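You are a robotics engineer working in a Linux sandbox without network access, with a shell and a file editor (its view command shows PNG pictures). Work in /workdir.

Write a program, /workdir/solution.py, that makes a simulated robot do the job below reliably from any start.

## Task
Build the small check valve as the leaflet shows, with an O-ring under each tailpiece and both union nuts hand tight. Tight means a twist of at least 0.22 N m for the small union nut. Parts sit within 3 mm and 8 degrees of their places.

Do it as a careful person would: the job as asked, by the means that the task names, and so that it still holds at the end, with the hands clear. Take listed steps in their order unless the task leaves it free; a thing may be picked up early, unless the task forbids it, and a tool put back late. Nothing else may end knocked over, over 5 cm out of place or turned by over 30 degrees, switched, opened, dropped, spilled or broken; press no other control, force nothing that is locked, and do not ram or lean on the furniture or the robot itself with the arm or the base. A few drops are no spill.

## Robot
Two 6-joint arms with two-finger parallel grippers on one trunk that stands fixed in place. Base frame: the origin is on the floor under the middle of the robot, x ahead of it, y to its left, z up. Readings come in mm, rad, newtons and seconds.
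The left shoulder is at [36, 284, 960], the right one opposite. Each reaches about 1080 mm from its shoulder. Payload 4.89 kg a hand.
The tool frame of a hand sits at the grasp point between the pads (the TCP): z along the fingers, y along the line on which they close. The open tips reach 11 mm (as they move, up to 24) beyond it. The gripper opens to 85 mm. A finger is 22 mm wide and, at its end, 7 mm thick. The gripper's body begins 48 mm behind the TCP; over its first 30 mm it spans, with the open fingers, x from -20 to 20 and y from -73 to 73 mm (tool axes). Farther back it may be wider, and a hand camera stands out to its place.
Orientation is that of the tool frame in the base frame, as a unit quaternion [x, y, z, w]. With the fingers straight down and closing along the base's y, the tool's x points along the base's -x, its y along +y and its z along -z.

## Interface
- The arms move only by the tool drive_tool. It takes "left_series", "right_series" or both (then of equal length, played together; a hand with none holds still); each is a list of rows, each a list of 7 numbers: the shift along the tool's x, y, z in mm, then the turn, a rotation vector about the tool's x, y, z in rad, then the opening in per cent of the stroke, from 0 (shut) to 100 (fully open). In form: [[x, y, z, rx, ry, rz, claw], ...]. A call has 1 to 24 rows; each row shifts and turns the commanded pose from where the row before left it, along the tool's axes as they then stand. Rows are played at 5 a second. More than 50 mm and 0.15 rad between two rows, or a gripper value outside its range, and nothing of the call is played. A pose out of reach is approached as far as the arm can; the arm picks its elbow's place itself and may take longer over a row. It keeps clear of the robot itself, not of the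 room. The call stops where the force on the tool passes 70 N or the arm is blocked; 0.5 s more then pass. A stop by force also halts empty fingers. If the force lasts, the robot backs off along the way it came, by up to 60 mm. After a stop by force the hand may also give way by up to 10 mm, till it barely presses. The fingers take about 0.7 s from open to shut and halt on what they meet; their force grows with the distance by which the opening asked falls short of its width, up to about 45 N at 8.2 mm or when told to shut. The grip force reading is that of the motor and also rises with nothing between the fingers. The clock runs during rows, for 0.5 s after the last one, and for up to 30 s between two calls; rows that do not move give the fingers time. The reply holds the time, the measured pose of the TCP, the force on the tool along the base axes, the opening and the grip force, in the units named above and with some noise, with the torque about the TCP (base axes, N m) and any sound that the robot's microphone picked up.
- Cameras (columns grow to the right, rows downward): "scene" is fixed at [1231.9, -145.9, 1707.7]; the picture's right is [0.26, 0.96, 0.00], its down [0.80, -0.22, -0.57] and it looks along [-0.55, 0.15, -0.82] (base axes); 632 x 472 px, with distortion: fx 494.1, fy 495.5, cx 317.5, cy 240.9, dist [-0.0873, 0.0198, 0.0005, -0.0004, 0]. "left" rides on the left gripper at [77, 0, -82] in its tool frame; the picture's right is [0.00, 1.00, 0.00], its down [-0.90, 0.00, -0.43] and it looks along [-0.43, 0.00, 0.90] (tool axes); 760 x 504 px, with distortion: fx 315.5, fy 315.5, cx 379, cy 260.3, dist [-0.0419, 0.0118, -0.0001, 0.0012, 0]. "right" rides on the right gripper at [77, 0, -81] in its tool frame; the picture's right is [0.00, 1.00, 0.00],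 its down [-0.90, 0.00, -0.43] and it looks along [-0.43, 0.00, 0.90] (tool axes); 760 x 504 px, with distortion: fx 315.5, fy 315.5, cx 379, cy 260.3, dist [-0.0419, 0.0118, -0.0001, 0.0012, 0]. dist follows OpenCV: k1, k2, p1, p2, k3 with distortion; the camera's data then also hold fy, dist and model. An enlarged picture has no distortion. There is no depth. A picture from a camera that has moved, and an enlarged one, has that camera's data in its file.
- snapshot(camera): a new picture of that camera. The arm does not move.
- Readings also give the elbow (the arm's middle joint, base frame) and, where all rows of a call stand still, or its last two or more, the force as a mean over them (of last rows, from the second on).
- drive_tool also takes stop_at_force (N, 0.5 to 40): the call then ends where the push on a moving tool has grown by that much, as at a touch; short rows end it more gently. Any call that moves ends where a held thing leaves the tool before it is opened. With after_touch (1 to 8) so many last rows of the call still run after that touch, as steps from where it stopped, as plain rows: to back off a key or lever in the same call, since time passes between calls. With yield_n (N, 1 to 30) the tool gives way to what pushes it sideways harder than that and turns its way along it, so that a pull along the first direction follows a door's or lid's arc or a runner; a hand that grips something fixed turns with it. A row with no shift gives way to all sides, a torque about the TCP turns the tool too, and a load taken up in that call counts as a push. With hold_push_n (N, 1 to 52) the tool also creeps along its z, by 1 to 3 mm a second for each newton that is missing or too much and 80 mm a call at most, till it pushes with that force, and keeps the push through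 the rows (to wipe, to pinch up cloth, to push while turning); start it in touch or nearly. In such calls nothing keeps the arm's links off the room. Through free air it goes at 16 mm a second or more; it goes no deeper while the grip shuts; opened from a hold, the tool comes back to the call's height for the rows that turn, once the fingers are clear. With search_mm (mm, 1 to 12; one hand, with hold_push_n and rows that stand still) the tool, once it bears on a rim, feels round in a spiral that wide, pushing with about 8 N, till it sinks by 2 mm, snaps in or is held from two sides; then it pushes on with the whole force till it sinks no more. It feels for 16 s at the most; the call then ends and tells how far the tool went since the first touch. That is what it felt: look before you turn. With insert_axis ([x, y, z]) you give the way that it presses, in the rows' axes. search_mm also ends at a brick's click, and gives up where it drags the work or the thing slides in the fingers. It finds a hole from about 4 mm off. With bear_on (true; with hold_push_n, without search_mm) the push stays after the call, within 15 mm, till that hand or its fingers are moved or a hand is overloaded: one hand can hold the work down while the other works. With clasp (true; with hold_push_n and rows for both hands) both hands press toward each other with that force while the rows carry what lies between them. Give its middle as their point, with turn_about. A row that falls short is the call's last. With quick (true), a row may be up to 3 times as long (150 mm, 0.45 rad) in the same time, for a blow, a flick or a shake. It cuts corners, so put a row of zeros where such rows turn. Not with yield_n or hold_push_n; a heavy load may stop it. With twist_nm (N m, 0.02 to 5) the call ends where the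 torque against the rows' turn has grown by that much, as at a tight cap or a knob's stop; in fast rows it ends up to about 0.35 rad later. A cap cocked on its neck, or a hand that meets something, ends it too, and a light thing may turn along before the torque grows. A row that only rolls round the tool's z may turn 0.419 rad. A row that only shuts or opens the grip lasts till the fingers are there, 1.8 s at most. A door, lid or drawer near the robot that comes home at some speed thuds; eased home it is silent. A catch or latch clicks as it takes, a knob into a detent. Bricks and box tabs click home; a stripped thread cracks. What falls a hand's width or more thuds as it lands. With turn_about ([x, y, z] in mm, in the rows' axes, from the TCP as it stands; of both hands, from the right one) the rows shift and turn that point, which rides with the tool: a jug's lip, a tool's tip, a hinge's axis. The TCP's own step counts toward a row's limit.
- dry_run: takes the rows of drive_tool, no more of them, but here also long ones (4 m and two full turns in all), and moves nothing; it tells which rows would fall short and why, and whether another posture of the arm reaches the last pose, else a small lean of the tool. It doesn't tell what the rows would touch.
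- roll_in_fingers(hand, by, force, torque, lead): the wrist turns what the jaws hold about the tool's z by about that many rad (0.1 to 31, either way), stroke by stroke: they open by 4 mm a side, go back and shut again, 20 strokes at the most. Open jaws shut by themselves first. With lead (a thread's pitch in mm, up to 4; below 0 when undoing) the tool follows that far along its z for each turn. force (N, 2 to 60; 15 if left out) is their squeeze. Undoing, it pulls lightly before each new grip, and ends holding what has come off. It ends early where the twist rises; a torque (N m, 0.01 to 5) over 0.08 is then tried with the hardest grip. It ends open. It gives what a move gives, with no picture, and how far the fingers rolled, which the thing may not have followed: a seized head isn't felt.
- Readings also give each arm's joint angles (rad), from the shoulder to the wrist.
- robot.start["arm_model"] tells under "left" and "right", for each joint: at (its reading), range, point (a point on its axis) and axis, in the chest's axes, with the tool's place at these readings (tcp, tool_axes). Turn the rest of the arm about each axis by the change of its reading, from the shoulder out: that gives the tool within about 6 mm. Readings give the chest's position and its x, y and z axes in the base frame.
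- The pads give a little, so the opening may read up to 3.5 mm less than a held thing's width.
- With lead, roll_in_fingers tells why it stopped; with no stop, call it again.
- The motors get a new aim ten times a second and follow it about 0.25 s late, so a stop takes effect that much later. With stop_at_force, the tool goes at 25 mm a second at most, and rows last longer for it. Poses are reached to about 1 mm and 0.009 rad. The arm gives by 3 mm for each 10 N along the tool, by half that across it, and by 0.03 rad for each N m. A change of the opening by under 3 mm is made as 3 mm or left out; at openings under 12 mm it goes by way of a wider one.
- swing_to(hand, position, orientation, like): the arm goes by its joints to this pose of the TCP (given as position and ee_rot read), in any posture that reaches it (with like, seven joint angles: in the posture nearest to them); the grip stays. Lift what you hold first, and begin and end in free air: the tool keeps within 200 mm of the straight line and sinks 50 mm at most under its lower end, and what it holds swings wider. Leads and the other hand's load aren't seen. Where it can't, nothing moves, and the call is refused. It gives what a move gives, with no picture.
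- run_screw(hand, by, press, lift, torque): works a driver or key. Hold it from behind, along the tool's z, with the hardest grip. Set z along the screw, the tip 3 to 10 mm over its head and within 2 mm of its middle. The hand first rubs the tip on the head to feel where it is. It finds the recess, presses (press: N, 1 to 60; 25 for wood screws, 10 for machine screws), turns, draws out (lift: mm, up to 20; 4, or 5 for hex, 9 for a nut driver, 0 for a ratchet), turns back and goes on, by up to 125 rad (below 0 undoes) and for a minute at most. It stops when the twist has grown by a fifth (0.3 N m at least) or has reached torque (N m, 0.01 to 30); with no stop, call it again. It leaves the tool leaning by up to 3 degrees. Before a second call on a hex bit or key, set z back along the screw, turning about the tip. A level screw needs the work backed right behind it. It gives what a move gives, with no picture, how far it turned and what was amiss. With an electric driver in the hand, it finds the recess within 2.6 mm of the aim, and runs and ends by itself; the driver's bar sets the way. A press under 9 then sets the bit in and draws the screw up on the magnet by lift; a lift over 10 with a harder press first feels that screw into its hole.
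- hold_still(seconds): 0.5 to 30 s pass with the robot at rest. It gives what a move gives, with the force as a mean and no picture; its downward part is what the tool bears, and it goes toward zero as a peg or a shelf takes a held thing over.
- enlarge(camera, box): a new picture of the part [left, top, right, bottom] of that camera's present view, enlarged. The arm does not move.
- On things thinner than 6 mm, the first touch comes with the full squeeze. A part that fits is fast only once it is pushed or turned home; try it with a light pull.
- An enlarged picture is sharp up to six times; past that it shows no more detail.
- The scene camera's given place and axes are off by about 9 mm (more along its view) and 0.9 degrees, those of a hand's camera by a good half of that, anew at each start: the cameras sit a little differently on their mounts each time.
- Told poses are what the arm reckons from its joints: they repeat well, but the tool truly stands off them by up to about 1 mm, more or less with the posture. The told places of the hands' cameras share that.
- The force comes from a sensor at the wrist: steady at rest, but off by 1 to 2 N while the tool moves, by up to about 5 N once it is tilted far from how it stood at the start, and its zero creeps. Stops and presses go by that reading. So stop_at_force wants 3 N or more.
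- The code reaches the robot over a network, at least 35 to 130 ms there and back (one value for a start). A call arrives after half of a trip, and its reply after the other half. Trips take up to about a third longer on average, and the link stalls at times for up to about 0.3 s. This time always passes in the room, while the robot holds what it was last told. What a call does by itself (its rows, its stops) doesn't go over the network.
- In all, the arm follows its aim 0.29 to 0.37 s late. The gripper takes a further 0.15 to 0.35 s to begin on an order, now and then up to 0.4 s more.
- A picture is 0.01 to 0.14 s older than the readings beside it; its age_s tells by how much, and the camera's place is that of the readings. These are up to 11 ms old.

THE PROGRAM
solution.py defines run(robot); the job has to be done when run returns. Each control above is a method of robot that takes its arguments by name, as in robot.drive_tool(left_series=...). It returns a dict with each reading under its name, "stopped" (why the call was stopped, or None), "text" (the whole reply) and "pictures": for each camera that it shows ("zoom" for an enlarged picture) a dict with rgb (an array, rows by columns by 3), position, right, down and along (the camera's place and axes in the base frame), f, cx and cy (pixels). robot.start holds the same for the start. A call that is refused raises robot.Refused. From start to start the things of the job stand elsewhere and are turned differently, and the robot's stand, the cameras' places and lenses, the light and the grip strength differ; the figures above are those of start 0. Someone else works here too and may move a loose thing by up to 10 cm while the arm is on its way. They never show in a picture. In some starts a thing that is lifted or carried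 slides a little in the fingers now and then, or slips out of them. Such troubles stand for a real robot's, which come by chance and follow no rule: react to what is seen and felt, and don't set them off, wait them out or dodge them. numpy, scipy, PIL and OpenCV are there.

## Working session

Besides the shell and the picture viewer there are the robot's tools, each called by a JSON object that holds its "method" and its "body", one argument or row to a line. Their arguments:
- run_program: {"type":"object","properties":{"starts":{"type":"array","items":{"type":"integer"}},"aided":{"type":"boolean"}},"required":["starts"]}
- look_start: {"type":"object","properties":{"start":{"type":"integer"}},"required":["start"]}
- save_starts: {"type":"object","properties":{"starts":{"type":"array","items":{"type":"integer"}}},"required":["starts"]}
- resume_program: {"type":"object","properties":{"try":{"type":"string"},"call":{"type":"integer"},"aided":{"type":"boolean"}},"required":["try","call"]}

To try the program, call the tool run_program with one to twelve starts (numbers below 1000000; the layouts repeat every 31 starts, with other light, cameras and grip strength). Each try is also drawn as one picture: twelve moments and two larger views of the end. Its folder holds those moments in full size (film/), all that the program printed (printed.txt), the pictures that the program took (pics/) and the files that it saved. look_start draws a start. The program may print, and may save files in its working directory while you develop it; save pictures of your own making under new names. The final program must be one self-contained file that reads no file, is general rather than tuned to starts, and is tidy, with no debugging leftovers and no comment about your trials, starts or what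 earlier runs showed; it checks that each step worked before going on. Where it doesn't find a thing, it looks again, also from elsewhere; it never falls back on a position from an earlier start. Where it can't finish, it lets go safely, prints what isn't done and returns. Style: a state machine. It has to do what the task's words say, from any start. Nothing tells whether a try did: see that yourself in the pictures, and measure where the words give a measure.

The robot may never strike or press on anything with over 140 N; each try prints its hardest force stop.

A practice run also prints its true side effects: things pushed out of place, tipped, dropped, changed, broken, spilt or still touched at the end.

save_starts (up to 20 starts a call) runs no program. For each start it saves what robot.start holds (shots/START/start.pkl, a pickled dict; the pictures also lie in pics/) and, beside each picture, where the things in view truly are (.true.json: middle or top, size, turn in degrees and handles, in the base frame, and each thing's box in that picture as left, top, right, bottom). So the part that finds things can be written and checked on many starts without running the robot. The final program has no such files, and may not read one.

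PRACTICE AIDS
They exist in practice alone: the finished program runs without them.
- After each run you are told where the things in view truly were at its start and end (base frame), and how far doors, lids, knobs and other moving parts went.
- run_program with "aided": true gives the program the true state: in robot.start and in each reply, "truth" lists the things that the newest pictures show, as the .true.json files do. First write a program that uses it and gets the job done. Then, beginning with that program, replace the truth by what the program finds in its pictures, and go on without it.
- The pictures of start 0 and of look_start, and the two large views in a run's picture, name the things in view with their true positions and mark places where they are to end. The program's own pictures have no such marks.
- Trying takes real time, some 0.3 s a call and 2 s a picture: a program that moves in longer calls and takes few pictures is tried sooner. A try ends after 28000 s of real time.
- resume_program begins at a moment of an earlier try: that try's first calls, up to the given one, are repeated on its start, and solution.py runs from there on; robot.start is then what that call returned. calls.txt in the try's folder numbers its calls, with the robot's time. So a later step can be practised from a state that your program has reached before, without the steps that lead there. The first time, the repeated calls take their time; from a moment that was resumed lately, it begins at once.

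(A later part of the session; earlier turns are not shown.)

```bash
cd /workdir; ls; ls dev; wc -l dev/p*.py; cat dev/p8_job.py
```

```text
dev
pics
runs
shots
solution.py
start0
base.py
cal0.py
data.py
e1.py
e10.py
e11.py
e12.py
e13.py
e14.py
e15.py
e16.py
e17.py
e18.py
e19.py
e2.py
e20.py
e21.py
e22.py
e23.py
e24.py
e25.py
e26.py
e27.py
e28.py
e29.py
e3.py
e30.py
e31.py
e32.py
e33.py
e34.py
e35.py
e36.py
e37.py
e38.py
e39.py
e4.py
e40.py
e5.py
e6.py
e7.py
e8.py
e9.py
ed.py
fit0.py
layouts.py
lg.sh
lib.py
meas1.py
meas2.py
meas3.py
meas4.py
mk.sh
mont.py
mv.sh
p1_geom.py
p2_vision.py
p3_arm.py
p4_bench.py
p5_survey.py
p6_parts.py
p7_hands.py
p8_job.py
ring_stat.py
show.py
t1.py
t10.py
t11.py
t12.py
t13.py
t14.py
t15.py
t2.py
t3.py
t4.py
t5.py
t6.py
t7.py
t8.py
t9.py
t_kin.py
tw.py
why.py
x_off.py
x_ring.py
x_ring2.py
xlib.py
xlib_old.py
   158 dev/p1_geom.py
   331 dev/p2_vision.py
   185 dev/p3_arm.py
   229 dev/p4_bench.py
   199 dev/p5_survey.py
   164 dev/p6_parts.py
   420 dev/p7_hands.py
   473 dev/p8_job.py
  2159 total


# ---------------------------------------------------------------- the job

class State(Enum):
    CALIBRATE = auto()
    SURVEY = auto()
    STAND = auto()
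    FETCH = auto()
    INSERT = auto()
    CHECK = auto()
    CENTRE = auto()
    PRESS = auto()
    SCREW = auto()
    TIGHTEN = auto()
    TURN_OVER = auto()
    RECOVER = auto()
    GIVE_UP = auto()
    FINISH = auto()
    DONE = auto()


STATION, INWARD = vec(620, 40, 980), heading(40 * DEG)      # where the holder takes the valve, and from which side
LYING = leaning(np.pi / 2, 24)


def resting_axes(thing):
    """The ways in which a part usually rests, and those in which it may after a fall."""
    kind = thing.kind
    if thing.fitted:
        return [UP] + LYING, leaning(78 * DEG, 16)
    if kind.ends:
        return [UP] + LYING[:12], [-UP] + LYING[12:] + leaning(20 * DEG, 8) + leaning(78 * DEG, 16)
    if kind is BALL:
        return [UP], []
    return ([UP], leaning(15 * DEG, 8)) if kind.flat else ([UP] + leaning(22 * DEG, 8), [-UP] + LYING)


def over_nut(nut, arm):
    """The pose, next to the arm's present one, in which the fingers take the nut along its axis."""
    return Pose(nut.at((NUT.hold - NUT.depth + fingertip(NUT.width)) * UP), axes_from(-nut.z, arm.pose.R[:, 0]))


def overlap(one, other):
    """Whether either thing's middle lies inside the other."""
    def inside(thing, point):
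        local, heights = thing.pose.local(point), thing.hull[:, 2]
        return norm(local[:2]) < thing.shape.radius + 6 and heights.min() - 12 < local[2] < heights.max() + 12
    return inside(one, other.middle) or inside(other, one.middle)


class Job:
    """Builds the valve. Each state has a method of its name, which does that step and gives the next state."""
    PATIENCE, STEP_LIMIT = 6, 44

    def __init__(self, robot):
        readings = dict(robot.start)
        self.arms = [Arm(robot, side, readings, readings["arm_model"][side]) for side in ("left", "right")]
        self.worker, self.holder = self.arms    # the left hand turns the nuts, the right one holds against it
        self.bench = None
        self.calibrated = False
        self.valve = Valve(INLET_UP)
        self.todo = list(LEAFLET)
        self.offered = False        # the next part has been over the mouth, and so may be in its place
        self.aimed = None           # the arm that has just measured where the valve is
        self.surveyed = False       # nothing has been moved since the last survey
        self.cramped = True         # the valve has to go to the roomiest place
        self.doubts = []
        self.steps, self.setbacks = Counter(), Counter()        # for each number of parts left
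        self.nudges = 0

    def step(self, state):
        left = len(self.todo)
        self.steps[left] += 1
        if state is not State.FINISH and (self.steps[left] > self.STEP_LIMIT or self.setbacks[left] > self.PATIENCE):
            state = State.GIVE_UP
        try:
            return getattr(self, state.name.lower())()
        except (Setback, self.worker.robot.Refused) as trouble:
            print(f"{state.name.lower()}: {trouble}")
            if isinstance(trouble, Missing):
                self.doubts.append(trouble)
            self.setbacks[left] += 1
            return State.DONE if state is State.FINISH else State.RECOVER

    def advance(self, state):
        """Counts the next part as fitted, and goes on to that state."""
        self.todo.pop(0)
        self.offered, self.nudges = False, 0
        return state

    # ---- finding things

    def calibrate(self):
        merit, board = find_board([arm.look() for arm in self.arms])
        self.bench = bench = Bench(board, self.arms)
        if merit < 0.15:
            raise Setback("the board is not in sight")
        for arm, weight in ((self.holder, 1), (self.worker, 0.5)):
            bench.make_way_for(arm)
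            bench.board = bench.board.shifted(weight * calibrate(bench, arm))
        self.calibrated = True
        return State.SURVEY

    def survey(self):
        bench, groups = self.bench, []
        turn, shift = ((0, 0), (0.35, -40), (-0.35, 40))[self.setbacks[len(self.todo)] % 3]
        for arm in sorted(self.arms, key=lambda each: each.parked):
            bench.make_way_for(arm)
            arm.grip(STROKE)
            groups.append([])
            for x in (-170, 30, 230):
                azimuths = round_about(bearing(bench.board.R[:, 0]) - arm.outward * (np.pi / 2 + turn))
                bench.viewpoint(arm, bench.board.at((x, 50 + shift, 0)), azimuths, 18 * DEG, 340)
                groups[-1].append(arm.look())
        survey = Survey(bench, groups)
        bench.things, bench.clutter = [], survey.clutter()
        for thing in reversed(self.identify(survey)):
            bench.add(thing)
        if self.valve not in bench.things:
            raise Setback("the valve's body is not in sight")
        self.surveyed = True
        return State.STAND

    def identify(self, survey):
        """Shares out the survey's sightings among the valve and the parts still to be fitted, the clearest first."""
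        things, sightings, found = [self.valve] + [Thing(kind) for kind in self.todo], [], {}
        for stage in range(2):
            for kind, thing in {thing.kind: thing for thing in things if found.get(thing, 0) < 0.8}.items():
                for merit, pose in survey.candidates(thing, resting_axes(thing)[stage]):
                    doubts = sum(norm(each.place - pose.at(kind.shape.middle)) < kind.shape.size / 3
                                 for each in self.doubts if each.kind is kind)
                    sightings.append((merit / thing.figure.merit * 0.7 ** doubts * 0.92 ** stage, kind, pose))
            found = {}
            for merit, kind, pose in sorted(sightings, key=first, reverse=True):
                thing = next((each for each in things if each.kind is kind and each not in found), None)
                if thing and merit > 0.45:
                    thing.pose = pose
                    if not any(overlap(thing, other) for other in found):
                        found[thing] = merit
        return list(found)

    def arm_for(self, thing):
        """The arm that takes the thing best."""
        def cost(arm):
            relay = thing is not self.valve and not arm.reaches(self.valve.mouth.p)
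            return plan_grasp(self.bench, arm, thing)[0] + 25 * relay + 4 * arm.parked + arm.distance(thing.middle) / 100

        arm = min(self.arms, key=cost)
        self.bench.make_way_for(arm)
        return arm

    def arm_at_valve(self):
        """The arm that is out already, if it reaches the valve, else the worker."""
        arm = next((each for each in self.arms if not each.parked and each.reaches(self.valve.mouth.p)), self.worker)
        self.bench.make_way_for(arm)
        return arm

    def examine(self, thing):
        """Measures the thing with the arm that takes it best, and gives that arm."""
        for _ in range(2):
            arm = self.arm_at_valve() if thing.fitted and self.stands_well() else self.arm_for(thing)
            arm.grip(thing.kind.wide)
            inspect(self.bench, arm, thing)
            if thing is self.valve and self.stands_well() or plan_grasp(self.bench, arm, thing)[2]:
                break
        return arm

    def look_at_top(self, arm, slant):
        valve = self.valve
        above = 12 * bool(valve.cap())
        load = max(0, arm.held.points[:, 2].max() - 24) if arm.held else 0
        return two_views(self.bench, arm, valve, valve.mouth.at(above * UP), 30 + above / 2, slant, 180 + above + load,
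                         11 * DEG * bool(arm.held))

    def find_top(self, arm, slant=18 * DEG):
        """Measures where the standing valve is, by its mouth or by the tailpiece on it. Gives the pictures."""
        valve, cap, views = self.valve, self.valve.cap(), self.look_at_top(arm, slant)
        if cap:
            pose, in_place = find_at_seat(cap.kind, views, valve.mouth)
            if not in_place:
                self.todo.insert(0, cap.kind)
                self.offered = True
                raise Setback(f"the {cap.kind.name} is no longer in its place")
            valve.pose = valve.pose.shifted((pose.p - valve.pose.p) * (1, 1, 0))
            cap.pose = valve.pose.inverse() * on_axis(pose.p, UP)
        else:
            merit, mouth = find_circles(views, valve.kind.ends[1], valve.mouth, 7)
            if merit < 0.5:
                raise Missing(valve)
            valve.pose = valve.pose.shifted(mouth.p - valve.mouth.p)
        self.aimed = arm
        return views

    # ---- the steps

    def stand(self):
        """Sees to it that the valve stands flat on the board, out of the way and with the right end up."""
        bench, valve = self.bench, self.valve
        if not (self.offered and valve.fitted and self.stands_well()):
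            arm = self.examine(valve)
            if not self.stands_well():
                pick(bench, arm, valve)
                put_down(bench, arm)
                self.cramped = False
                return State.STAND
        valve.pose = on_axis(valve.middle - valve.shape.middle, UP)
        valve.pose = valve.pose.shifted(UP * (0.5 - bench.headroom(valve.points)))
        return State.CHECK if self.offered else State.FETCH if self.todo else State.FINISH

    def stands_well(self):
        valve = self.valve
        upright = valve.tilt < 12 * DEG and self.bench.level(valve.middle, 14)
        return upright and not self.cramped and self.worker.reaches(valve.middle)

    def fetch(self):
        """Picks up the next part; if it cannot go onto the valve as it is held, stands it on a better place first."""
        bench, valve, kind = self.bench, self.valve, self.todo[0]
        thing = next((each for each in bench.things if each.kind is kind), None)
        if not thing:
            raise Setback(f"no {kind.name} is in sight")
        arm, self.aimed = self.arm_for(thing), None
        if arm.reaches(valve.mouth.p) and norm((thing.middle - valve.middle)[:2]) > 30:
            self.find_top(arm)
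        arm = self.examine(thing)
        if not plan_grasp(bench, arm, thing)[2] and norm((thing.middle - valve.middle)[:2]) < 80:
            self.cramped = True
            return State.STAND
        lean = pick(bench, arm, thing)
        self.surveyed = False
        if (lean <= DIRECT_LEAN or kind.wall) and arm.reaches(valve.mouth.p):
            return State.INSERT
        put_down(bench, arm)
        return State.FETCH

    def insert(self):
        """Lowers the held part into or onto the mouth, feeling for contact, and lets go if it went deep enough."""
        bench, valve, kind = self.bench, self.valve, self.todo[0]
        arm = next(each for each in self.arms if each.held)
        lowest, highest = kind.entry
        for _ in range(2):
            if self.aimed is not arm:
                self.find_top(arm)
            mouth = valve.mouth.p
            top = mouth + UP * (valve.points[:, 2].max() - mouth[2])
            obstacles = bench.obstacles(arm, [valve])
            yaw = max(round_about(arm.yaw),
                      key=lambda yaw: min(15, bench.access(arm, arm.placing(mouth + lowest * UP, yaw), kind.wide, 80, obstacles)))
            self.offered, self.aimed = True, None
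            aside = ((arm.pose * arm.held.pose).p - mouth) * (1, 1, 0)
            bench.travel(arm, arm.placing(top + 15 * UP + aside * 70 / max(70, norm(aside)), yaw))
            arm.move(arm.placing(top + 15 * UP, yaw), speed=100)
            check_hold(arm)
            if not sees_barrel(arm, valve):
                raise Missing(valve)
            arm.move(arm.placing(top + 4 * UP, yaw), speed=40, exact=True)
            arm.heard = ""
            arm.feel(arm.placing(mouth + lowest * UP, yaw), 3 if kind.flat else 6, 3 if kind.flat else 4)
            if kind is NUT:
                measure_hold(arm)       # once it has caught the thread, to draw it back would lift the valve
            if ((arm.pose * arm.held.pose).p - mouth)[2] < highest:
                self.expect_in_place()
                if kind.wall:
                    shed_ring(arm)
                let_go(arm)
                return State.CHECK
            arm.move(arm.placing(top + 25 * UP, yaw), speed=40)
            check_hold(arm)
        raise Setback(f"the {kind.name} does not go onto the valve")

    def check(self):
        """Looks whether the part that was let go, or has slipped out, lies in its place."""
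        valve, kind, arm = self.valve, self.todo[0], self.arm_at_valve()
        self.expect_in_place()
        views = self.look_at_top(arm, 22 * DEG) if kind in CAPS else self.find_top(arm, 9 * DEG)
        seat = valve.mouth.shifted(kind.seat * UP)
        pose, in_place = find_at_seat(kind, views, seat)
        if in_place or (self.nudges and pose and norm((pose.p - seat.p)[:2]) < 1.8 and (pose.p - seat.p)[2] < 3):
            valve.fitted[-1].pose = valve.pose.inverse() * (on_axis(pose.p, UP) if kind in CAPS else seat)
            return State.PRESS if kind.press else State.SCREW if kind is NUT else self.advance(State.FETCH)
        if pose and kind is O_RING and norm((pose.p - seat.p)[:2]) < 3.3 and self.nudges < 3:
            valve.fitted[-1].pose = valve.pose.inverse() * pose
            return State.CENTRE
        if pose and (kind not in INSIDE or pose.at(kind.hold * UP)[2] > valve.mouth.p[2] + kind.depth):
            self.bench.add(Thing(kind, pose))
        elif not self.surveyed:
            raise Setback(f"the {kind.name} is not in its place")
        valve.fitted.pop()
        return State.FETCH

    def expect_in_place(self):
        if len(self.valve.fitted) + len(self.todo) == len(LEAFLET):
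            self.valve.fitted.append(Thing(self.todo[0], self.valve.seat(self.todo[0].seat)))

    def centre(self):
        """Nudges an O-ring that lies beside its groove into it, with a finger that rises to help it over the lip."""
        valve, arm, opening = self.valve, self.arm_at_valve(), 60
        mouth = valve.mouth.p
        offset = ((valve.pose * valve.fitted[-1].pose).p - mouth) * (1, 1, 0)
        yaw = min(bearing(offset) + vec(-90, 90) * DEG, key=lambda each: abs(wrapped(each - arm.facing(mouth))))
        tips = mouth + unit(offset) * (O_RING.shape.radius + 0.6 - opening / 2) - 0.3 * UP
        end = tool_down(tips + fingertip(opening) * UP, yaw)
        start = end.shifted((norm(offset) + 3) * (unit(offset) - 0.4 * UP))
        self.nudges += 1
        arm.grip(opening)
        self.bench.travel(arm, start.shifted(30 * UP))
        arm.move(start, speed=30, exact=True)
        arm.move(end, speed=4)
        arm.move(start, start.shifted(30 * UP), speed=30)
        return State.CHECK

    def press(self):
        """Presses a push fit home with the fingertips, no harder than it takes to make it snap."""
        valve, kind = self.valve, self.todo[0]
        arm = self.arm_at_valve()
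        opening, forces = kind.press
        tips = valve.mouth.p + fingertip(opening) * UP
        arm.grip(opening)
        self.bench.travel(arm, tool_down(tips + 35 * UP, arm.facing(tips)))
        arm.move(tool_down(tips + 24 * UP, arm.facing(tips)), speed=60, exact=True)
        arm.feel(arm.aim.shifted(-28 * UP), 10, 4)
        for force in forces:
            arm.push(force, 8)
            if "snap" in arm.heard:
                break
        arm.ease(force)
        arm.move(arm.pose.shifted(8 * UP))
        arm.feel(arm.pose.shifted(-20 * UP), 6, 4)
        height = (arm.pose.p - tips)[2]
        arm.move(arm.pose.shifted(35 * UP))
        if height > 1.8:
            raise Setback(f"the {kind.name} stands {height:.1f} mm proud")
        return self.advance(State.FETCH)

    def face_nut(self, thing, pose):
        """Sets the open fingers squarely round the nut, alone or on the valve, and winds the wrist back. Gives its pose."""
        arm, place = self.worker, thing.cap().pose if thing is self.valve else Pose(0 * UP, np.eye(3))
        guess = pose * place
        arm.grip(NUT.wide)
        arm.move(over_nut(guess, arm), speed=60)
        arm.roll(arm.wrist_room(-1))
        seen = sight(arm, thing.figure, pose, standing=not self.holder.held)
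        if not seen or angle_between(seen.z, UP) > 20 * DEG:
            raise Setback("the nut is not between the fingers")
        nut = seen * place
        if angle_between(nut.z, UP) < 2 * DEG:
            nut = on_axis(nut.at(NUT.shape.middle) - NUT.shape.middle, UP)
        arm.move(over_nut(nut, arm), speed=30, exact=True)
        return nut

    def grip_nut(self):
        self.worker.grip(0)
        if abs(self.worker.width - NUT.width) > 3:
            raise Setback("the nut is not in the fingers")

    def screw(self):
        """Runs the nut most of the way down while a push keeps the valve from turning."""
        arm, valve = self.worker, self.valve
        self.bench.make_way_for(arm)
        arm.grip(NUT.wide)
        nut = valve.pose * valve.cap().pose
        valve.fitted[-2].pose = valve.seat(TAILPIECE.seat)
        self.bench.travel(arm, tool_down(nut.p + 75 * UP, arm.facing(nut.p)))
        for _ in range(8):
            nut = self.face_nut(valve.cap(), nut)
            height = (nut.p - valve.mouth.p)[2]
            valve.pose = valve.pose.shifted((nut.p - valve.pose.p) * (1, 1, 0))
            valve.cap().pose = valve.seat(height)
            if height < NUT_HOME + THREAD_LEAD + 0.5:
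                return State.TIGHTEN
            self.grip_nut()
            arm.push(20, 3)
            angle = arm.wrist_room(1)
            arm.roll(angle, hold_push_n=20)
            arm.ease(20)
            nut = nut.shifted(-UP * THREAD_LEAD * angle / (2 * np.pi))
        raise Setback("the nut does not run down its thread")

    def tighten(self):
        """Lifts the valve by its nut into the other hand, which holds the barrel while the nut is turned tight."""
        bench, valve, worker, holder = self.bench, self.valve, self.worker, self.holder
        cap = valve.cap()
        take_hold(bench, worker, valve, 0)
        worker.move(worker.pose.shifted(40 * UP), speed=50)
        foot, yaw = STATION - valve.shape.middle, worker.facing(STATION)
        bench.travel(worker, worker.placing(foot, yaw))
        side = Pose(STATION - 6 * INWARD, axes_from(INWARD, -UP))
        holder.grip(75)
        bench.travel(holder, side.shifted(-70 * side.z))
        check_hold(worker)
        worker.move(worker.placing(foot, yaw), speed=30, exact=True)
        holder.move(side, speed=50, exact=True)
        hand_over(worker, holder)
        for _ in range(4):
            nut = self.face_nut(valve, holder.pose * valve.pose)
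            valve.pose = holder.pose.inverse() * nut * cap.pose.inverse()
            twist = self.turn_nut()
            check_hold(holder)
            cap.pose = valve.seat(NUT_HOME)
            if twist:
                print(f"nut tight at {twist:.2f} N m")
                valve.change_ends()
                return self.advance(State.TURN_OVER)
        raise Setback("the nut does not come tight")

    def turn_nut(self):
        """One stroke: briskly while the nut runs free, then in small steps. Gives the twist, if it came tight."""
        arm = self.worker
        zero, twists = arm.moment[2], []
        self.grip_nut()
        while arm.wrist_room(1, 2.95) > 0.05:
            if arm.wrist_room(1) > 0.5 and (not twists or len(twists) > 6 and max(twists[-3:]) < TIGHT / 2):
                arm.roll(arm.wrist_room(1) - 0.3, 0.12, THREAD_LEAD, twist_nm=TIGHT / 2)
                twists = []
            arm.roll(0.04, lead=THREAD_LEAD, pause=2)
            twists.append(arm.moment[2] - zero)
            if len(twists) > 1 and min(twists[-2:]) > TIGHT and np.mean(twists[-2:]) > 1.5 * TIGHT:
                return max(twists)
            if twists[-1] > 2.3 * TIGHT:
                return twists[-1]
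        return None

    def turn_over(self):
        """The holder rolls the valve over; the other hand takes its upper end and stands it down again."""
        bench, valve, worker, holder = self.bench, self.valve, self.worker, self.holder
        worker.grip(70)
        worker.move(worker.pose.shifted(110 * UP))
        holder.roll(holder.wrist_room(-1, 2.97), 0.2)
        body, cap = holder.pose * valve.pose, valve.cap()
        tips = cap.pose.p[2] + NUT.hold - NUT.depth if cap else 70
        grasp = Pose((tips + fingertip(50)) * UP, body.R.T @ axes_from(-body.z, holder.pose.z))
        bench.travel(worker, (body * grasp).shifted(65 * body.z))
        check_hold(holder)
        if cap:
            seen = sight(worker, valve.figure, body)
            if not seen:
                raise Setback("the valve's upper end is not in sight")
            body = Pose(seen.p, turn_onto(body.z, seen.z) @ body.R)
        else:
            mouth = body.shifted(valve.shape.height * body.z)
            merit, seen = find_circles([worker.look(mouth.p, 34)], valve.kind.ends[1], mouth, 9)
            body = body.shifted((seen.p - mouth.p) * (merit > 0.6))
        worker.move((body * grasp).shifted(60 * body.z), speed=50)
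        if worker.feel(body * grasp, 25, 10):
            raise Setback("the fingers met something on their way to the valve")
        valve.pose = holder.pose.inverse() * body
        hand_over(holder, worker)
        holder.grip(80)
        holder.move(holder.pose.shifted(-90 * holder.pose.z))
        bench.park(holder)
        check_hold(worker)
        put_down(bench, worker)
        self.surveyed = False
        return State.STAND

    def recover(self):
        for arm in sorted(self.arms, key=lambda each: bool(each.held)):
            free_hand(self.bench, arm)
        return State.SURVEY if self.calibrated else State.CALIBRATE

    def give_up(self):
        print("not done:", ", ".join([f"fitting the {kind.name}" for kind in self.todo] + ["standing the valve on the board"]))
        return State.FINISH

    def finish(self):
        self.recover()
        return State.DONE


def run(robot):
    job, state = Job(robot), State.CALIBRATE
    while state is not State.DONE:
        state = job.step(state)
```

```bash
cd /workdir; cat dev/p7_hands.py
```

```text
# ---------------------------------------------------------------- looking closely, picking up and putting down

DIRECT_LEAN = 16 * DEG
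PINCH_FOOTPRINT = np.mgrid[-12:13:24, -15:16:30, 24:25].reshape(3, -1).T


def calibrate(bench, arm):
    """Finds how the camera really sits on the hand, from several views of the O-rings. Gives the board's shift."""
    stands, side, seen = bench.board.at(RING_STANDS + STAND_HEIGHT * UP), 1.4 * arm.outward, []

    def shift():
        return np.median([(tool * arm.mount).at(sighting) - stands[index] for tool, sighting, index in seen] or [0 * UP], 0)

    for azimuth, slant, distance in ((0, 25, 330), (-side, 25, 235), (0, 49, 260), (0, -8, 250), (side, 25, 235), (0, 26, 168)):
        guesses, radius = stands + shift(), 14 if seen else 26
        poses = (arm.aiming(guesses.mean(0), each, slant * DEG, distance) for each in round_about(azimuth, count=4))
        if any(bench.visit(arm, pose, bench.obstacles(arm)) for pose in poses):
            view = arm.look(guesses.mean(0), 58 + radius)
            for index, guess in enumerate(guesses):
                share, ring = locate(O_RING.shape, view, on_axis(guess, UP), radius, range(-28, 29, 7), firmness=(0.003, 1e3))
                if share > 0.6:
                    seen.append((view.tool, view.camera.local(ring.p), index))

    def mount(x):
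        return CAMERA_MOUNT * Pose(x[:3], rot(x[3:6] / 200))

    def misses(x):
        rings, rows = stands + x[6:].reshape(2, 3), [0.01 * x]
        for tool, sighting, index in seen:
            miss = (tool * mount(x)).local(rings[index]) - sighting
            rows.append(miss - 0.6 * unit(sighting) * (miss @ unit(sighting)))
        return np.concatenate(rows)

    best = least_squares(misses, np.zeros(12), loss="soft_l1", f_scale=0.3)
    if len(seen) < 6 or best.fun[12:].std() > 0.4:
        raise Setback(f"the {arm.side} camera does not see the O-rings well enough")
    arm.mount = mount(best.x)
    return shift()


def two_views(bench, arm, thing, point, radius, slant, distance, bias=0.0):
    """Enlarged pictures of the surroundings of a point on the thing, from two sides."""
    def look_from(azimuths):
        try:
            azimuth = bench.viewpoint(arm, point, azimuths, slant, distance, bias, thing)
        except NoView:
            azimuth = bench.viewpoint(arm, point, azimuths, slant, distance, bias)
        return azimuth, arm.look(point, radius)

    facing = arm.facing(point)
    way = np.sign(wrapped(arm.yaw - facing)) or 1
    taken, view = look_from(round_about(facing + way))
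    others = [azimuth for azimuth in round_about(taken - 2 * way) if abs(wrapped(azimuth - taken)) > 0.6]
    return [view, look_from(others)[1]]


def other_axes(thing):
    """The ways in which a part may lie if the survey has misjudged it."""
    if isinstance(thing, Valve):
        return [thing.pose.R @ axis for axis in leaning(6 * DEG, 6)]
    return [] if thing.kind.flat or thing.kind is BALL else [UP] + leaning(22 * DEG, 6) + leaning(84 * DEG, 16)


def inspect(bench, arm, thing):
    """Measures a loose part from near by, and makes sure of its kind and of which end is which."""
    shape = thing.figure.shape
    views = two_views(bench, arm, thing, thing.middle, shape.size / 2 + 12, 27 * DEG, 230)
    guesses = [thing.pose]
    if 0.1 < thing.tilt < 1:
        guesses.append(thing.pose.turned(turn_onto(thing.pose.z, UP), thing.middle))
    found = [measure(shape, views, guess, 10) for guess in guesses]
    if max(found, key=first)[0] < thing.figure.share + 0.12:
        for axis in other_axes(thing):
            share, pose = measure(shape, views, on_axis(thing.middle - axis * thing.shape.middle[2], axis), 14)
            found.append((0.88 * share, pose))
    if thing.kind in (CARRIER, *CAPS) or (thing.figure is not thing.kind and thing.tilt > 1):
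        share, pose = measure(shape, views, max(found, key=first)[1] * shape.flip, 3)
        found.append((share + 0.08 * round(pose.z[2]), pose))
    share, pose = max(found, key=first)
    if share < thing.figure.share:
        raise Missing(thing)
    thing.pose = pose
    if thing.fitted and thing.tilt > 1:
        turn_to_ball(thing, views)
    bench.add(thing)
    if thing.kind.ends and not thing.fitted:
        tell_ends(bench, arm, thing)


def turn_to_ball(valve, views):
    """Turns the pose of a lying valve round if its ball, which stays on the inlet's side, shows on the other."""
    if len({part.kind for part in valve.fitted}) > 1 and norm(valve.figure.shape.middle - valve.shape.middle) < 3:
        inward = np.arange(3, 18)[:, None] * valve.pose.z * (1 if valve.kind is INLET_UP else -1)
        here, there = (sum(redness(view.colours(view.project(valve.middle + side))).sum() for view in views)
                       for side in (inward, -inward))
        if there > here:
            valve.pose = valve.pose * valve.shape.flip


def tell_ends(bench, arm, thing):
    """Looks into the end that shows best, and turns the pose round if that end has the other one's bore."""
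    toward = 2 * UP - heading(arm.facing(thing.middle))
    ends = thing.pose * Pose(0 * UP, thing.shape.flip.R), thing.pose.shifted(thing.shape.height * thing.pose.z)
    index, lying = int(ends[1].z @ toward > 0), abs(thing.pose.z[2]) < 0.5

    def face(end):
        azimuths = round_about(bearing(-end.z), count=4) if lying else round_about(arm.yaw)
        bench.viewpoint(arm, end.p, azimuths, (40 if lying else 20) * DEG, 210, target=thing)
        return end

    try:
        end = face(ends[index])
    except NoView:
        if not lying:
            raise
        index = 1 - index
        end = face(ends[index])
    view = arm.look(end.p, 28)
    merits = [find_circles([view], circles[:1], end, 3)[0] for circles in thing.kind.ends]
    if max(merits) < 0.5:
        raise Missing(thing)
    if np.argmax(merits) != index:
        thing.pose = thing.pose * thing.shape.flip


def shows_colour(kind, views, pose):
    """The share of the part's upper face that has its colour, if it lay at this pose."""
    radius, height = kind.face
    points = pose.at(np.array([radius * heading(turn) + height * UP for turn in np.arange(48) * np.pi / 24]))
    colours = np.concatenate([view.colours(view.project(points))[view.shows(points)] for view in views])
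    right = abs(warmth(colours)) < 0.2 * colours[:, 1] if kind is CAGE else has_colour(colours, kind.shape.colour)
    if kind.shape.colour in ("grey", "black"):
        right &= (purpleness(colours) < (22 if kind is CAGE else 35)) & ~has_colour(colours, "orange")
    return right.sum() / max(len(right), 12)


def find_at_seat(kind, views, seat):
    """Looks for the part at and about its seat. Gives its pose, or None, and whether that is in place.

    What goes inside may still hang high or aslant: the carrier only comes flush once all under it is home.
    """
    if kind.flat and shows_colour(kind, views, seat) > (0.8 if kind is O_RING else 0.95):
        return seat, True
    shape, slack, astray = kind.shape, 6 if kind is NUT else 3.3, []
    heights, rise, tilt = ((0, 8, 16), 19, 28 * DEG) if kind in INSIDE else ((0, -5, -10), 3, 8 * DEG)
    level = [(seat.shifted(height * UP), 6) for height in heights]
    askew = [(seat.shifted(2 * UP).turned(turn_onto(UP, axis), seat.p), 6) for axis in leaning(18 * DEG, 8)]
    for guesses in (level, askew + [(seat.shifted(UP), 18)]):
        for share, pose in sorted((measure(shape, views, *guess) for guess in guesses), key=first, reverse=True):
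            if share > 0.75 * kind.share and shows_colour(kind, views, pose) > 0.6:
                miss = pose.at(shape.middle) - seat.at(shape.middle)
                if kind is not O_RING and norm(miss[:2]) < slack and miss[2] < rise and angle_between(pose.z, UP) < tilt:
                    return pose, True
                astray.append((share, pose))
    return max(astray, key=first, default=(0, None))[1], False


def sees_barrel(arm, valve):
    """Whether the near side of the standing valve shows where it should."""
    view = arm.look(valve.middle, 45)
    turns = bearing(view.camera.p - valve.middle) + np.linspace(-1, 1, 21)
    points = valve.middle + [24 * heading(turn) + height * UP for turn in turns for height in range(-28, 29, 8)]
    return has_colour(view.colours(view.project(points)), "purple").mean() > 0.1


def stand_off(tool, thing, width):
    """How far back from its hold the hand is well clear of the part."""
    return fingertip(width) - tool.local(thing.points)[:, 2].min() + 22


def upright_frame(bench, thing):
    """The part's frame, turned about its axis to line up with the board or, if the part leans, with the slope."""
    return Pose(thing.pose.p, axes_from(thing.pose.z, bench.board.R[:, 0] if abs(thing.pose.z[2]) > 0.998 else UP))


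def plan_pinch(bench, arm, ring):
    """The best hold on a ring's wall. Where the wall stands free, a leaning hand reaches farther past it."""
    kind, frame, tip = ring.kind, upright_frame(bench, ring), fingertip(ring.kind.wide)
    obstacles, under = dots(bench.points([ring])), np.r_[bench.points([ring]), bench.ledges()]
    facing, options = heading(arm.facing(ring.middle)), []
    for step, lean in itertools.product(range(24), vec(0, 10, -10) * DEG):
        R = frame.R @ rot(UP * step * 15 * DEG) @ rot(X * np.pi * (frame.z[2] > 0))
        tool = Pose(ring.middle + kind.wall * R[:, 1], R @ rot(X * lean))
        tool = tool.shifted(-tip * tool.z)
        x, y, z = tool.local(under).T
        swept = (abs(x) < 12.5) & (abs(y) < kind.wide / 2 + 7)
        depth = min(kind.depth, (z[swept] - tip).min(initial=9), bench.hand_headroom(tool, kind.wide))
        tilt = angle_between(tool.z, -UP) / DEG
        if depth > -0.5 and tilt < 60:
            cost = 12 * (kind.depth - depth) + 0.2 * (abs(lean) / DEG + tilt) + 2 * tool.R[:, 0] @ facing + 30 * (step % 2)
            straddles = np.ptp(bench.floor(tool.at(PINCH_FOOTPRINT))) > 0 and bench.hand_headroom(tool, kind.wide) < 4
            options.append((cost + 15 * (straddles + bench.tried(tool)), abs(lean), tool.shifted(depth * tool.z)))
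    for cost, lean, tool in sorted(options, key=first):
        if bench.access(arm, tool.shifted(-6 * tool.z), kind.wide, 25, obstacles) > 2:
            return cost, lean, tool
    return np.inf, None, None


def plan_grasp(bench, arm, thing):
    """The best hold that this arm can take: along the part's axis if it can, with room. Gives (cost, lean, pose)."""
    if thing.kind.wall:
        return plan_pinch(bench, arm, thing)
    kind, frame, own, foot = thing.kind, upright_frame(bench, thing), dots(thing.points), thing.hull[:, 2].min()
    obstacles, fitted = dots(bench.points([thing])), own[len(thing.shape.hull):]
    facing, options = heading(arm.facing(thing.middle)), []
    for lean, drawback, grasp in grasps(kind):
        tool = frame * grasp
        tilt = angle_between(tool.z, -UP) / DEG
        askew = 40 * abs(tool.R[2, 1])
        lowest = min(grasp.at(hand_corners(kind.width))[:, 2].min(), grasp.at(-242 * UP)[2] - 75)
        awkward = 50 * (lowest < foot + 1 and not kind.flat) + 2 * max(0, tilt - 40)
        if tilt < 75:
            options.append((lean / DEG + drawback + awkward + askew + 2 * tool.R[:, 0] @ facing, lean, tool))
    best = (np.inf, None, None)
    for cost, lean, tool in sorted(options, key=first):
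        if cost >= best[0]:
            break
        grounded = bench.hand_headroom(tool, kind.width) < 1.2 and not kind.flat
        if grounded or hand_gap(tool, kind.wide, own) < 1.5 or hand_gap(tool, kind.width - 5, fitted) < 0:
            continue
        back = stand_off(tool, thing, kind.wide)
        room = bench.access(arm, tool, kind.wide, back, obstacles)
        if room > 2:
            blind = hidden(thing.middle, tool.at(arm.mount.p - back * UP), obstacles[:, :3])
            best = min(best, (cost + 2.5 * max(0, 14 - room) + 6 * (blind + bench.tried(tool)), lean, tool), key=first)
    return best


def sight(arm, kind, guess, standing=False):
    """The pose of a part between or just before the fingers, or None if it does not show there.

    Unless it is standing, it may have slid or swung round in a hand.
    """
    shape, slack = kind.shape, max(0, kind.shape.height / 2 - 30)
    near = guess.at(shape.middle + UP * np.clip((guess.local(arm.pose.p) - shape.middle)[2], -slack, slack))
    view = arm.look(near, min(shape.size / 2 + 8, 48))
    least = 0.8 if kind.flat else min(0.4, kind.share)
    tilts = np.kron(vec(0.2, -0.2, 0.4, -0.4)[:, None], (X, Y)) if kind.flat else (0.2 * Y, -0.2 * Y)
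    share, pose = locate(shape, view, guess, 7, firmness=(0.03, 1e3 if standing else 0.03))
    if not standing and (share < max(0.5, least + 0.1) or norm(pose.at(shape.middle) - guess.at(shape.middle)) > 1.5):
        others = (locate(shape, view, guess.turned(rot(arm.pose.R @ tilt), near), 11, (-8, 0, 8)) for tilt in (0 * Y, *tilts))
        other_share, other = max(others, key=first)
        if other_share > share + 0.09:
            share, pose = other_share, other
    return on_axis(pose.p, pose.z) if share > least else None


def measure_hold(arm):
    """Measures how the part sits in the fingers, the valve only if it is held by a cap. Tells whether it is there."""
    thing = arm.held
    if isinstance(thing, Valve):
        seen = thing.cap() and thing.pose.z[2] < -0.7 and sight(arm, thing.figure, arm.pose * thing.pose)
        if seen:
            thing.pose = arm.pose.inverse() * seen
        return True
    squash = np.diag([1, min(1, arm.width / thing.kind.width) if thing.kind.shut else 1, 1])
    seen = sight(arm, thing.kind, arm.pose * thing.pose.turned(squash, thing.middle))
    if seen:
        thing.pose = arm.pose.inverse() * seen
    return bool(seen)


def check_hold(arm):
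    """Makes sure that the part is still in the fingers, and how it sits there."""
    kind = arm.held.kind
    gripped = kind.fills(arm.width)
    if not (gripped and measure_hold(arm)):
        if kind.shut or not gripped:
            arm.held = None
        raise Setback(f"the {kind.name} does not sit properly in the fingers")


def take_hold(bench, arm, thing, shut):
    """Shuts the fingers on the part at its known place."""
    arm.grip(shut)
    if not thing.kind.fills(arm.width):
        raise Setback(f"the fingers have not caught the {thing.kind.name}")
    bench.things = [each for each in bench.things if each is not thing]
    arm.held, thing.pose = thing, arm.pose.inverse() * thing.pose


def hand_over(giver, taker):
    """Shuts the taker's fingers on what the giver holds, so that the giver may let go."""
    thing = giver.held
    taker.grip(0)
    if not thing.kind.fills(taker.width):
        raise Setback(f"the {taker.side} hand has no hold of the {thing.kind.name}")
    giver.held, taker.held, thing.pose = None, thing, taker.pose.inverse() * giver.pose * thing.pose


def pick(bench, arm, thing):
    """Picks up a part that has just been measured. Gives the lean of the hold."""
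    kind, shape = thing.kind, thing.figure.shape
    _, lean, tool = plan_grasp(bench, arm, thing)
    if tool is None:
        raise Setback(f"the {arm.side} hand cannot get at the {kind.name}")
    bench.holds.append(tool)
    back = stand_off(tool, thing, kind.wide)
    bench.travel(arm, tool.shifted(-back * tool.z))
    arm.rest(1)
    view = arm.look(thing.middle, shape.size / 2 + 8)
    share, seen = locate(shape, view, thing.pose, 4, firmness=(1, 10))
    gone = share < 0.5 * kind.share or norm(seen.at(thing.shape.middle) - thing.middle) > 3 + shape.size / 25
    if gone and not hidden(thing.middle, view.camera.p, bench.points([thing])):
        raise Setback(f"the {kind.name} is no longer at {thing.middle.round()}")
    arm.move(tool.shifted((16 - back) * tool.z), speed=60, exact=True)
    on_ledge = kind.wall and not lean and fingertip(kind.wide) - tool.local(thing.middle)[2] < 1.8
    grounded = on_ledge or (kind.flat and bench.hand_headroom(tool, kind.wide) < 2)
    deeper = 3 if grounded else 1 if kind.wall else 0
    touched = arm.feel(tool.shifted(deeper * tool.z), 10 if deeper else 20, 3 if kind.flat else 7)
    if touched and (tool.p - arm.pose.p) @ tool.z > 2.5:
        raise Setback(f"the fingers met something on their way to the {kind.name}")
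    if grounded and kind.wall:
        arm.push(15, 4)
        arm.opening = kind.shut
        arm.push(15, 7)
        arm.ease(15)
    elif touched and not kind.wall:
        arm.move(arm.pose.shifted(-0.4 * tool.z))
    take_hold(bench, arm, thing, kind.shut)
    arm.move(arm.pose.shifted(35 * UP), speed=60)
    check_hold(arm)
    return lean


def resting_places(bench, thing):
    """Flat places on the board, the roomiest and handiest first; the valve prefers the mat."""
    places = bench.board.at(np.mgrid[-190:191:10, -70:71:10, 0:1].reshape(3, -1).T)
    places = places[bench.level(places, max(thing.shape.radius + 3, 24))]
    others = np.concatenate([bench.clutter] + [each.points for each in bench.things])
    on_mat = bench.floor(places) > bench.board.p[2]
    room = (cdist(places[:, :2], others[:, :2]) - 0.4 * (others[:, 2] - bench.board.p[2])).min(1, initial=80)
    left, right = (norm((places - arm.chain.base)[:, :2]) - Arm.REACH + 20 for arm in bench.arms)
    needed = left if isinstance(thing, Valve) else np.minimum(left, right)
    merit = room - 0.4 * (np.maximum(left, 0) + np.maximum(right, 0)) - 200 * (needed > 12)
    merit += 25 * on_mat * isinstance(thing, Valve) - 0.02 * norm(places - bench.board.p)
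    chosen = []
    for index in np.argsort(-merit):
        if all(norm(places[index] - place) > 18 for place in chosen):
            chosen.append(places[index])
    return chosen[:25]


def plan_rest(bench, arm):
    """The tool's pose that stands the held part on a free place, or else lays it there."""
    thing, obstacles = arm.held, bench.obstacles(arm)
    places = resting_places(bench, thing)
    for pitches, wanted in itertools.product(((0,), (np.pi / 2, -np.pi / 2)), (12, 4)):
        for place, pitch in itertools.product(places, pitches):
            for yaw in round_about(arm.facing(place) + np.pi * (pitch > 0)):
                tool = arm.placing(0 * UP, yaw, pitch)
                tool = tool.shifted(place - tool.at(thing.middle))
                tool = tool.shifted(UP * (0.2 - bench.headroom(tool.at(thing.points))))
                if tool.z[2] > -0.2 or bench.hand_headroom(tool, arm.width) < (-8 if thing.kind in (BALL, SEAL, O_RING) else 1):
                    continue
                back = stand_off(Pose(0 * UP, np.eye(3)), thing, thing.kind.wide)
                if (sphere_gap(dots(tool.at(thing.points[::3])), obstacles) > wanted
                        and bench.access(arm, tool, thing.kind.wide, back, obstacles) > wanted):
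                    return tool
    raise Setback(f"there is no place to put the {thing.kind.name} down")


def let_go(arm):
    """Opens the fingers and draws them back off the part. Gives the part."""
    thing, arm.held = arm.held, None
    thing.pose = arm.pose * thing.pose
    arm.grip(thing.kind.wide)
    arm.move(arm.pose.shifted(-stand_off(arm.pose, thing, arm.width) * arm.pose.z), speed=80)
    return thing


def shed_ring(arm):
    """Opens the fingers. The ring may cling to the inner one, so that comes back over its place till it has slid off."""
    ring, place = arm.held, arm.pose * arm.held.pose
    gripped = ring.kind.fills(arm.width)
    arm.move(arm.pose.shifted(UP * (1.2 if gripped else 4)))
    aside = (ring.kind.wide - (arm.width if gripped else ring.kind.width)) / 2 * Y
    arm.grip(ring.kind.wide)
    arm.move(arm.pose.shifted(arm.pose.R @ aside + 2 * UP), speed=8, exact=True)
    for _ in range(6):
        clinging, view = arm.pose * ring.pose.shifted(-aside), arm.look(place.p, 38)
        share, seen = max((locate(ring.shape, view, guess, 6) for guess in (place, clinging)), key=first)
        wall = seen.local(clinging.p + RING_RADIUS * unit(np.cross(np.cross(clinging.z, arm.pose.R[:, 1]), clinging.z)))
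        if share < 0.7 or np.hypot(norm(wall[:2]) - RING_RADIUS, wall[2]) > 2:
            return
        arm.rest(48)


def put_down(bench, arm):
    """Sets the held part down, allowing for how it has shifted or swung round in the fingers on the way."""
    tool, planned = plan_rest(bench, arm), arm.held.pose
    above = UP * max(20, arm.held.sag + 5 - bench.headroom(tool.p[None]))
    bench.travel(arm, tool.shifted(above + 5 * UP))
    measure_hold(arm)
    R = turn_onto(arm.held.pose.z, planned.z)
    tool = tool * Pose(planned.p - R @ arm.held.pose.p, R)
    arm.move(tool.shifted(above))
    arm.feel(tool.shifted(-8 * UP), 10, 4)
    bench.add(let_go(arm))


def free_hand(bench, arm):
    """Puts down whatever the hand holds, at worst right where it is; else opens the hand and backs away."""
    if arm.held and arm.held.kind.fills(arm.width):
        arm.follow([arm.pose.shifted(35 * UP)], 60)
        try:
            put_down(bench, arm)
        except Setback:
            arm.feel(arm.pose.shifted(-400 * UP), 25, 5)
    if not arm.parked:
        arm.held = None
        arm.grip(arm.width + 14)
        arm.follow([arm.pose.shifted(-60 * arm.pose.z)], 80)
    for _ in range(3):
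        try:
            return bench.park(arm)
        except Setback:
            arm.follow([arm.pose.shifted(70 * UP)], 80)
```

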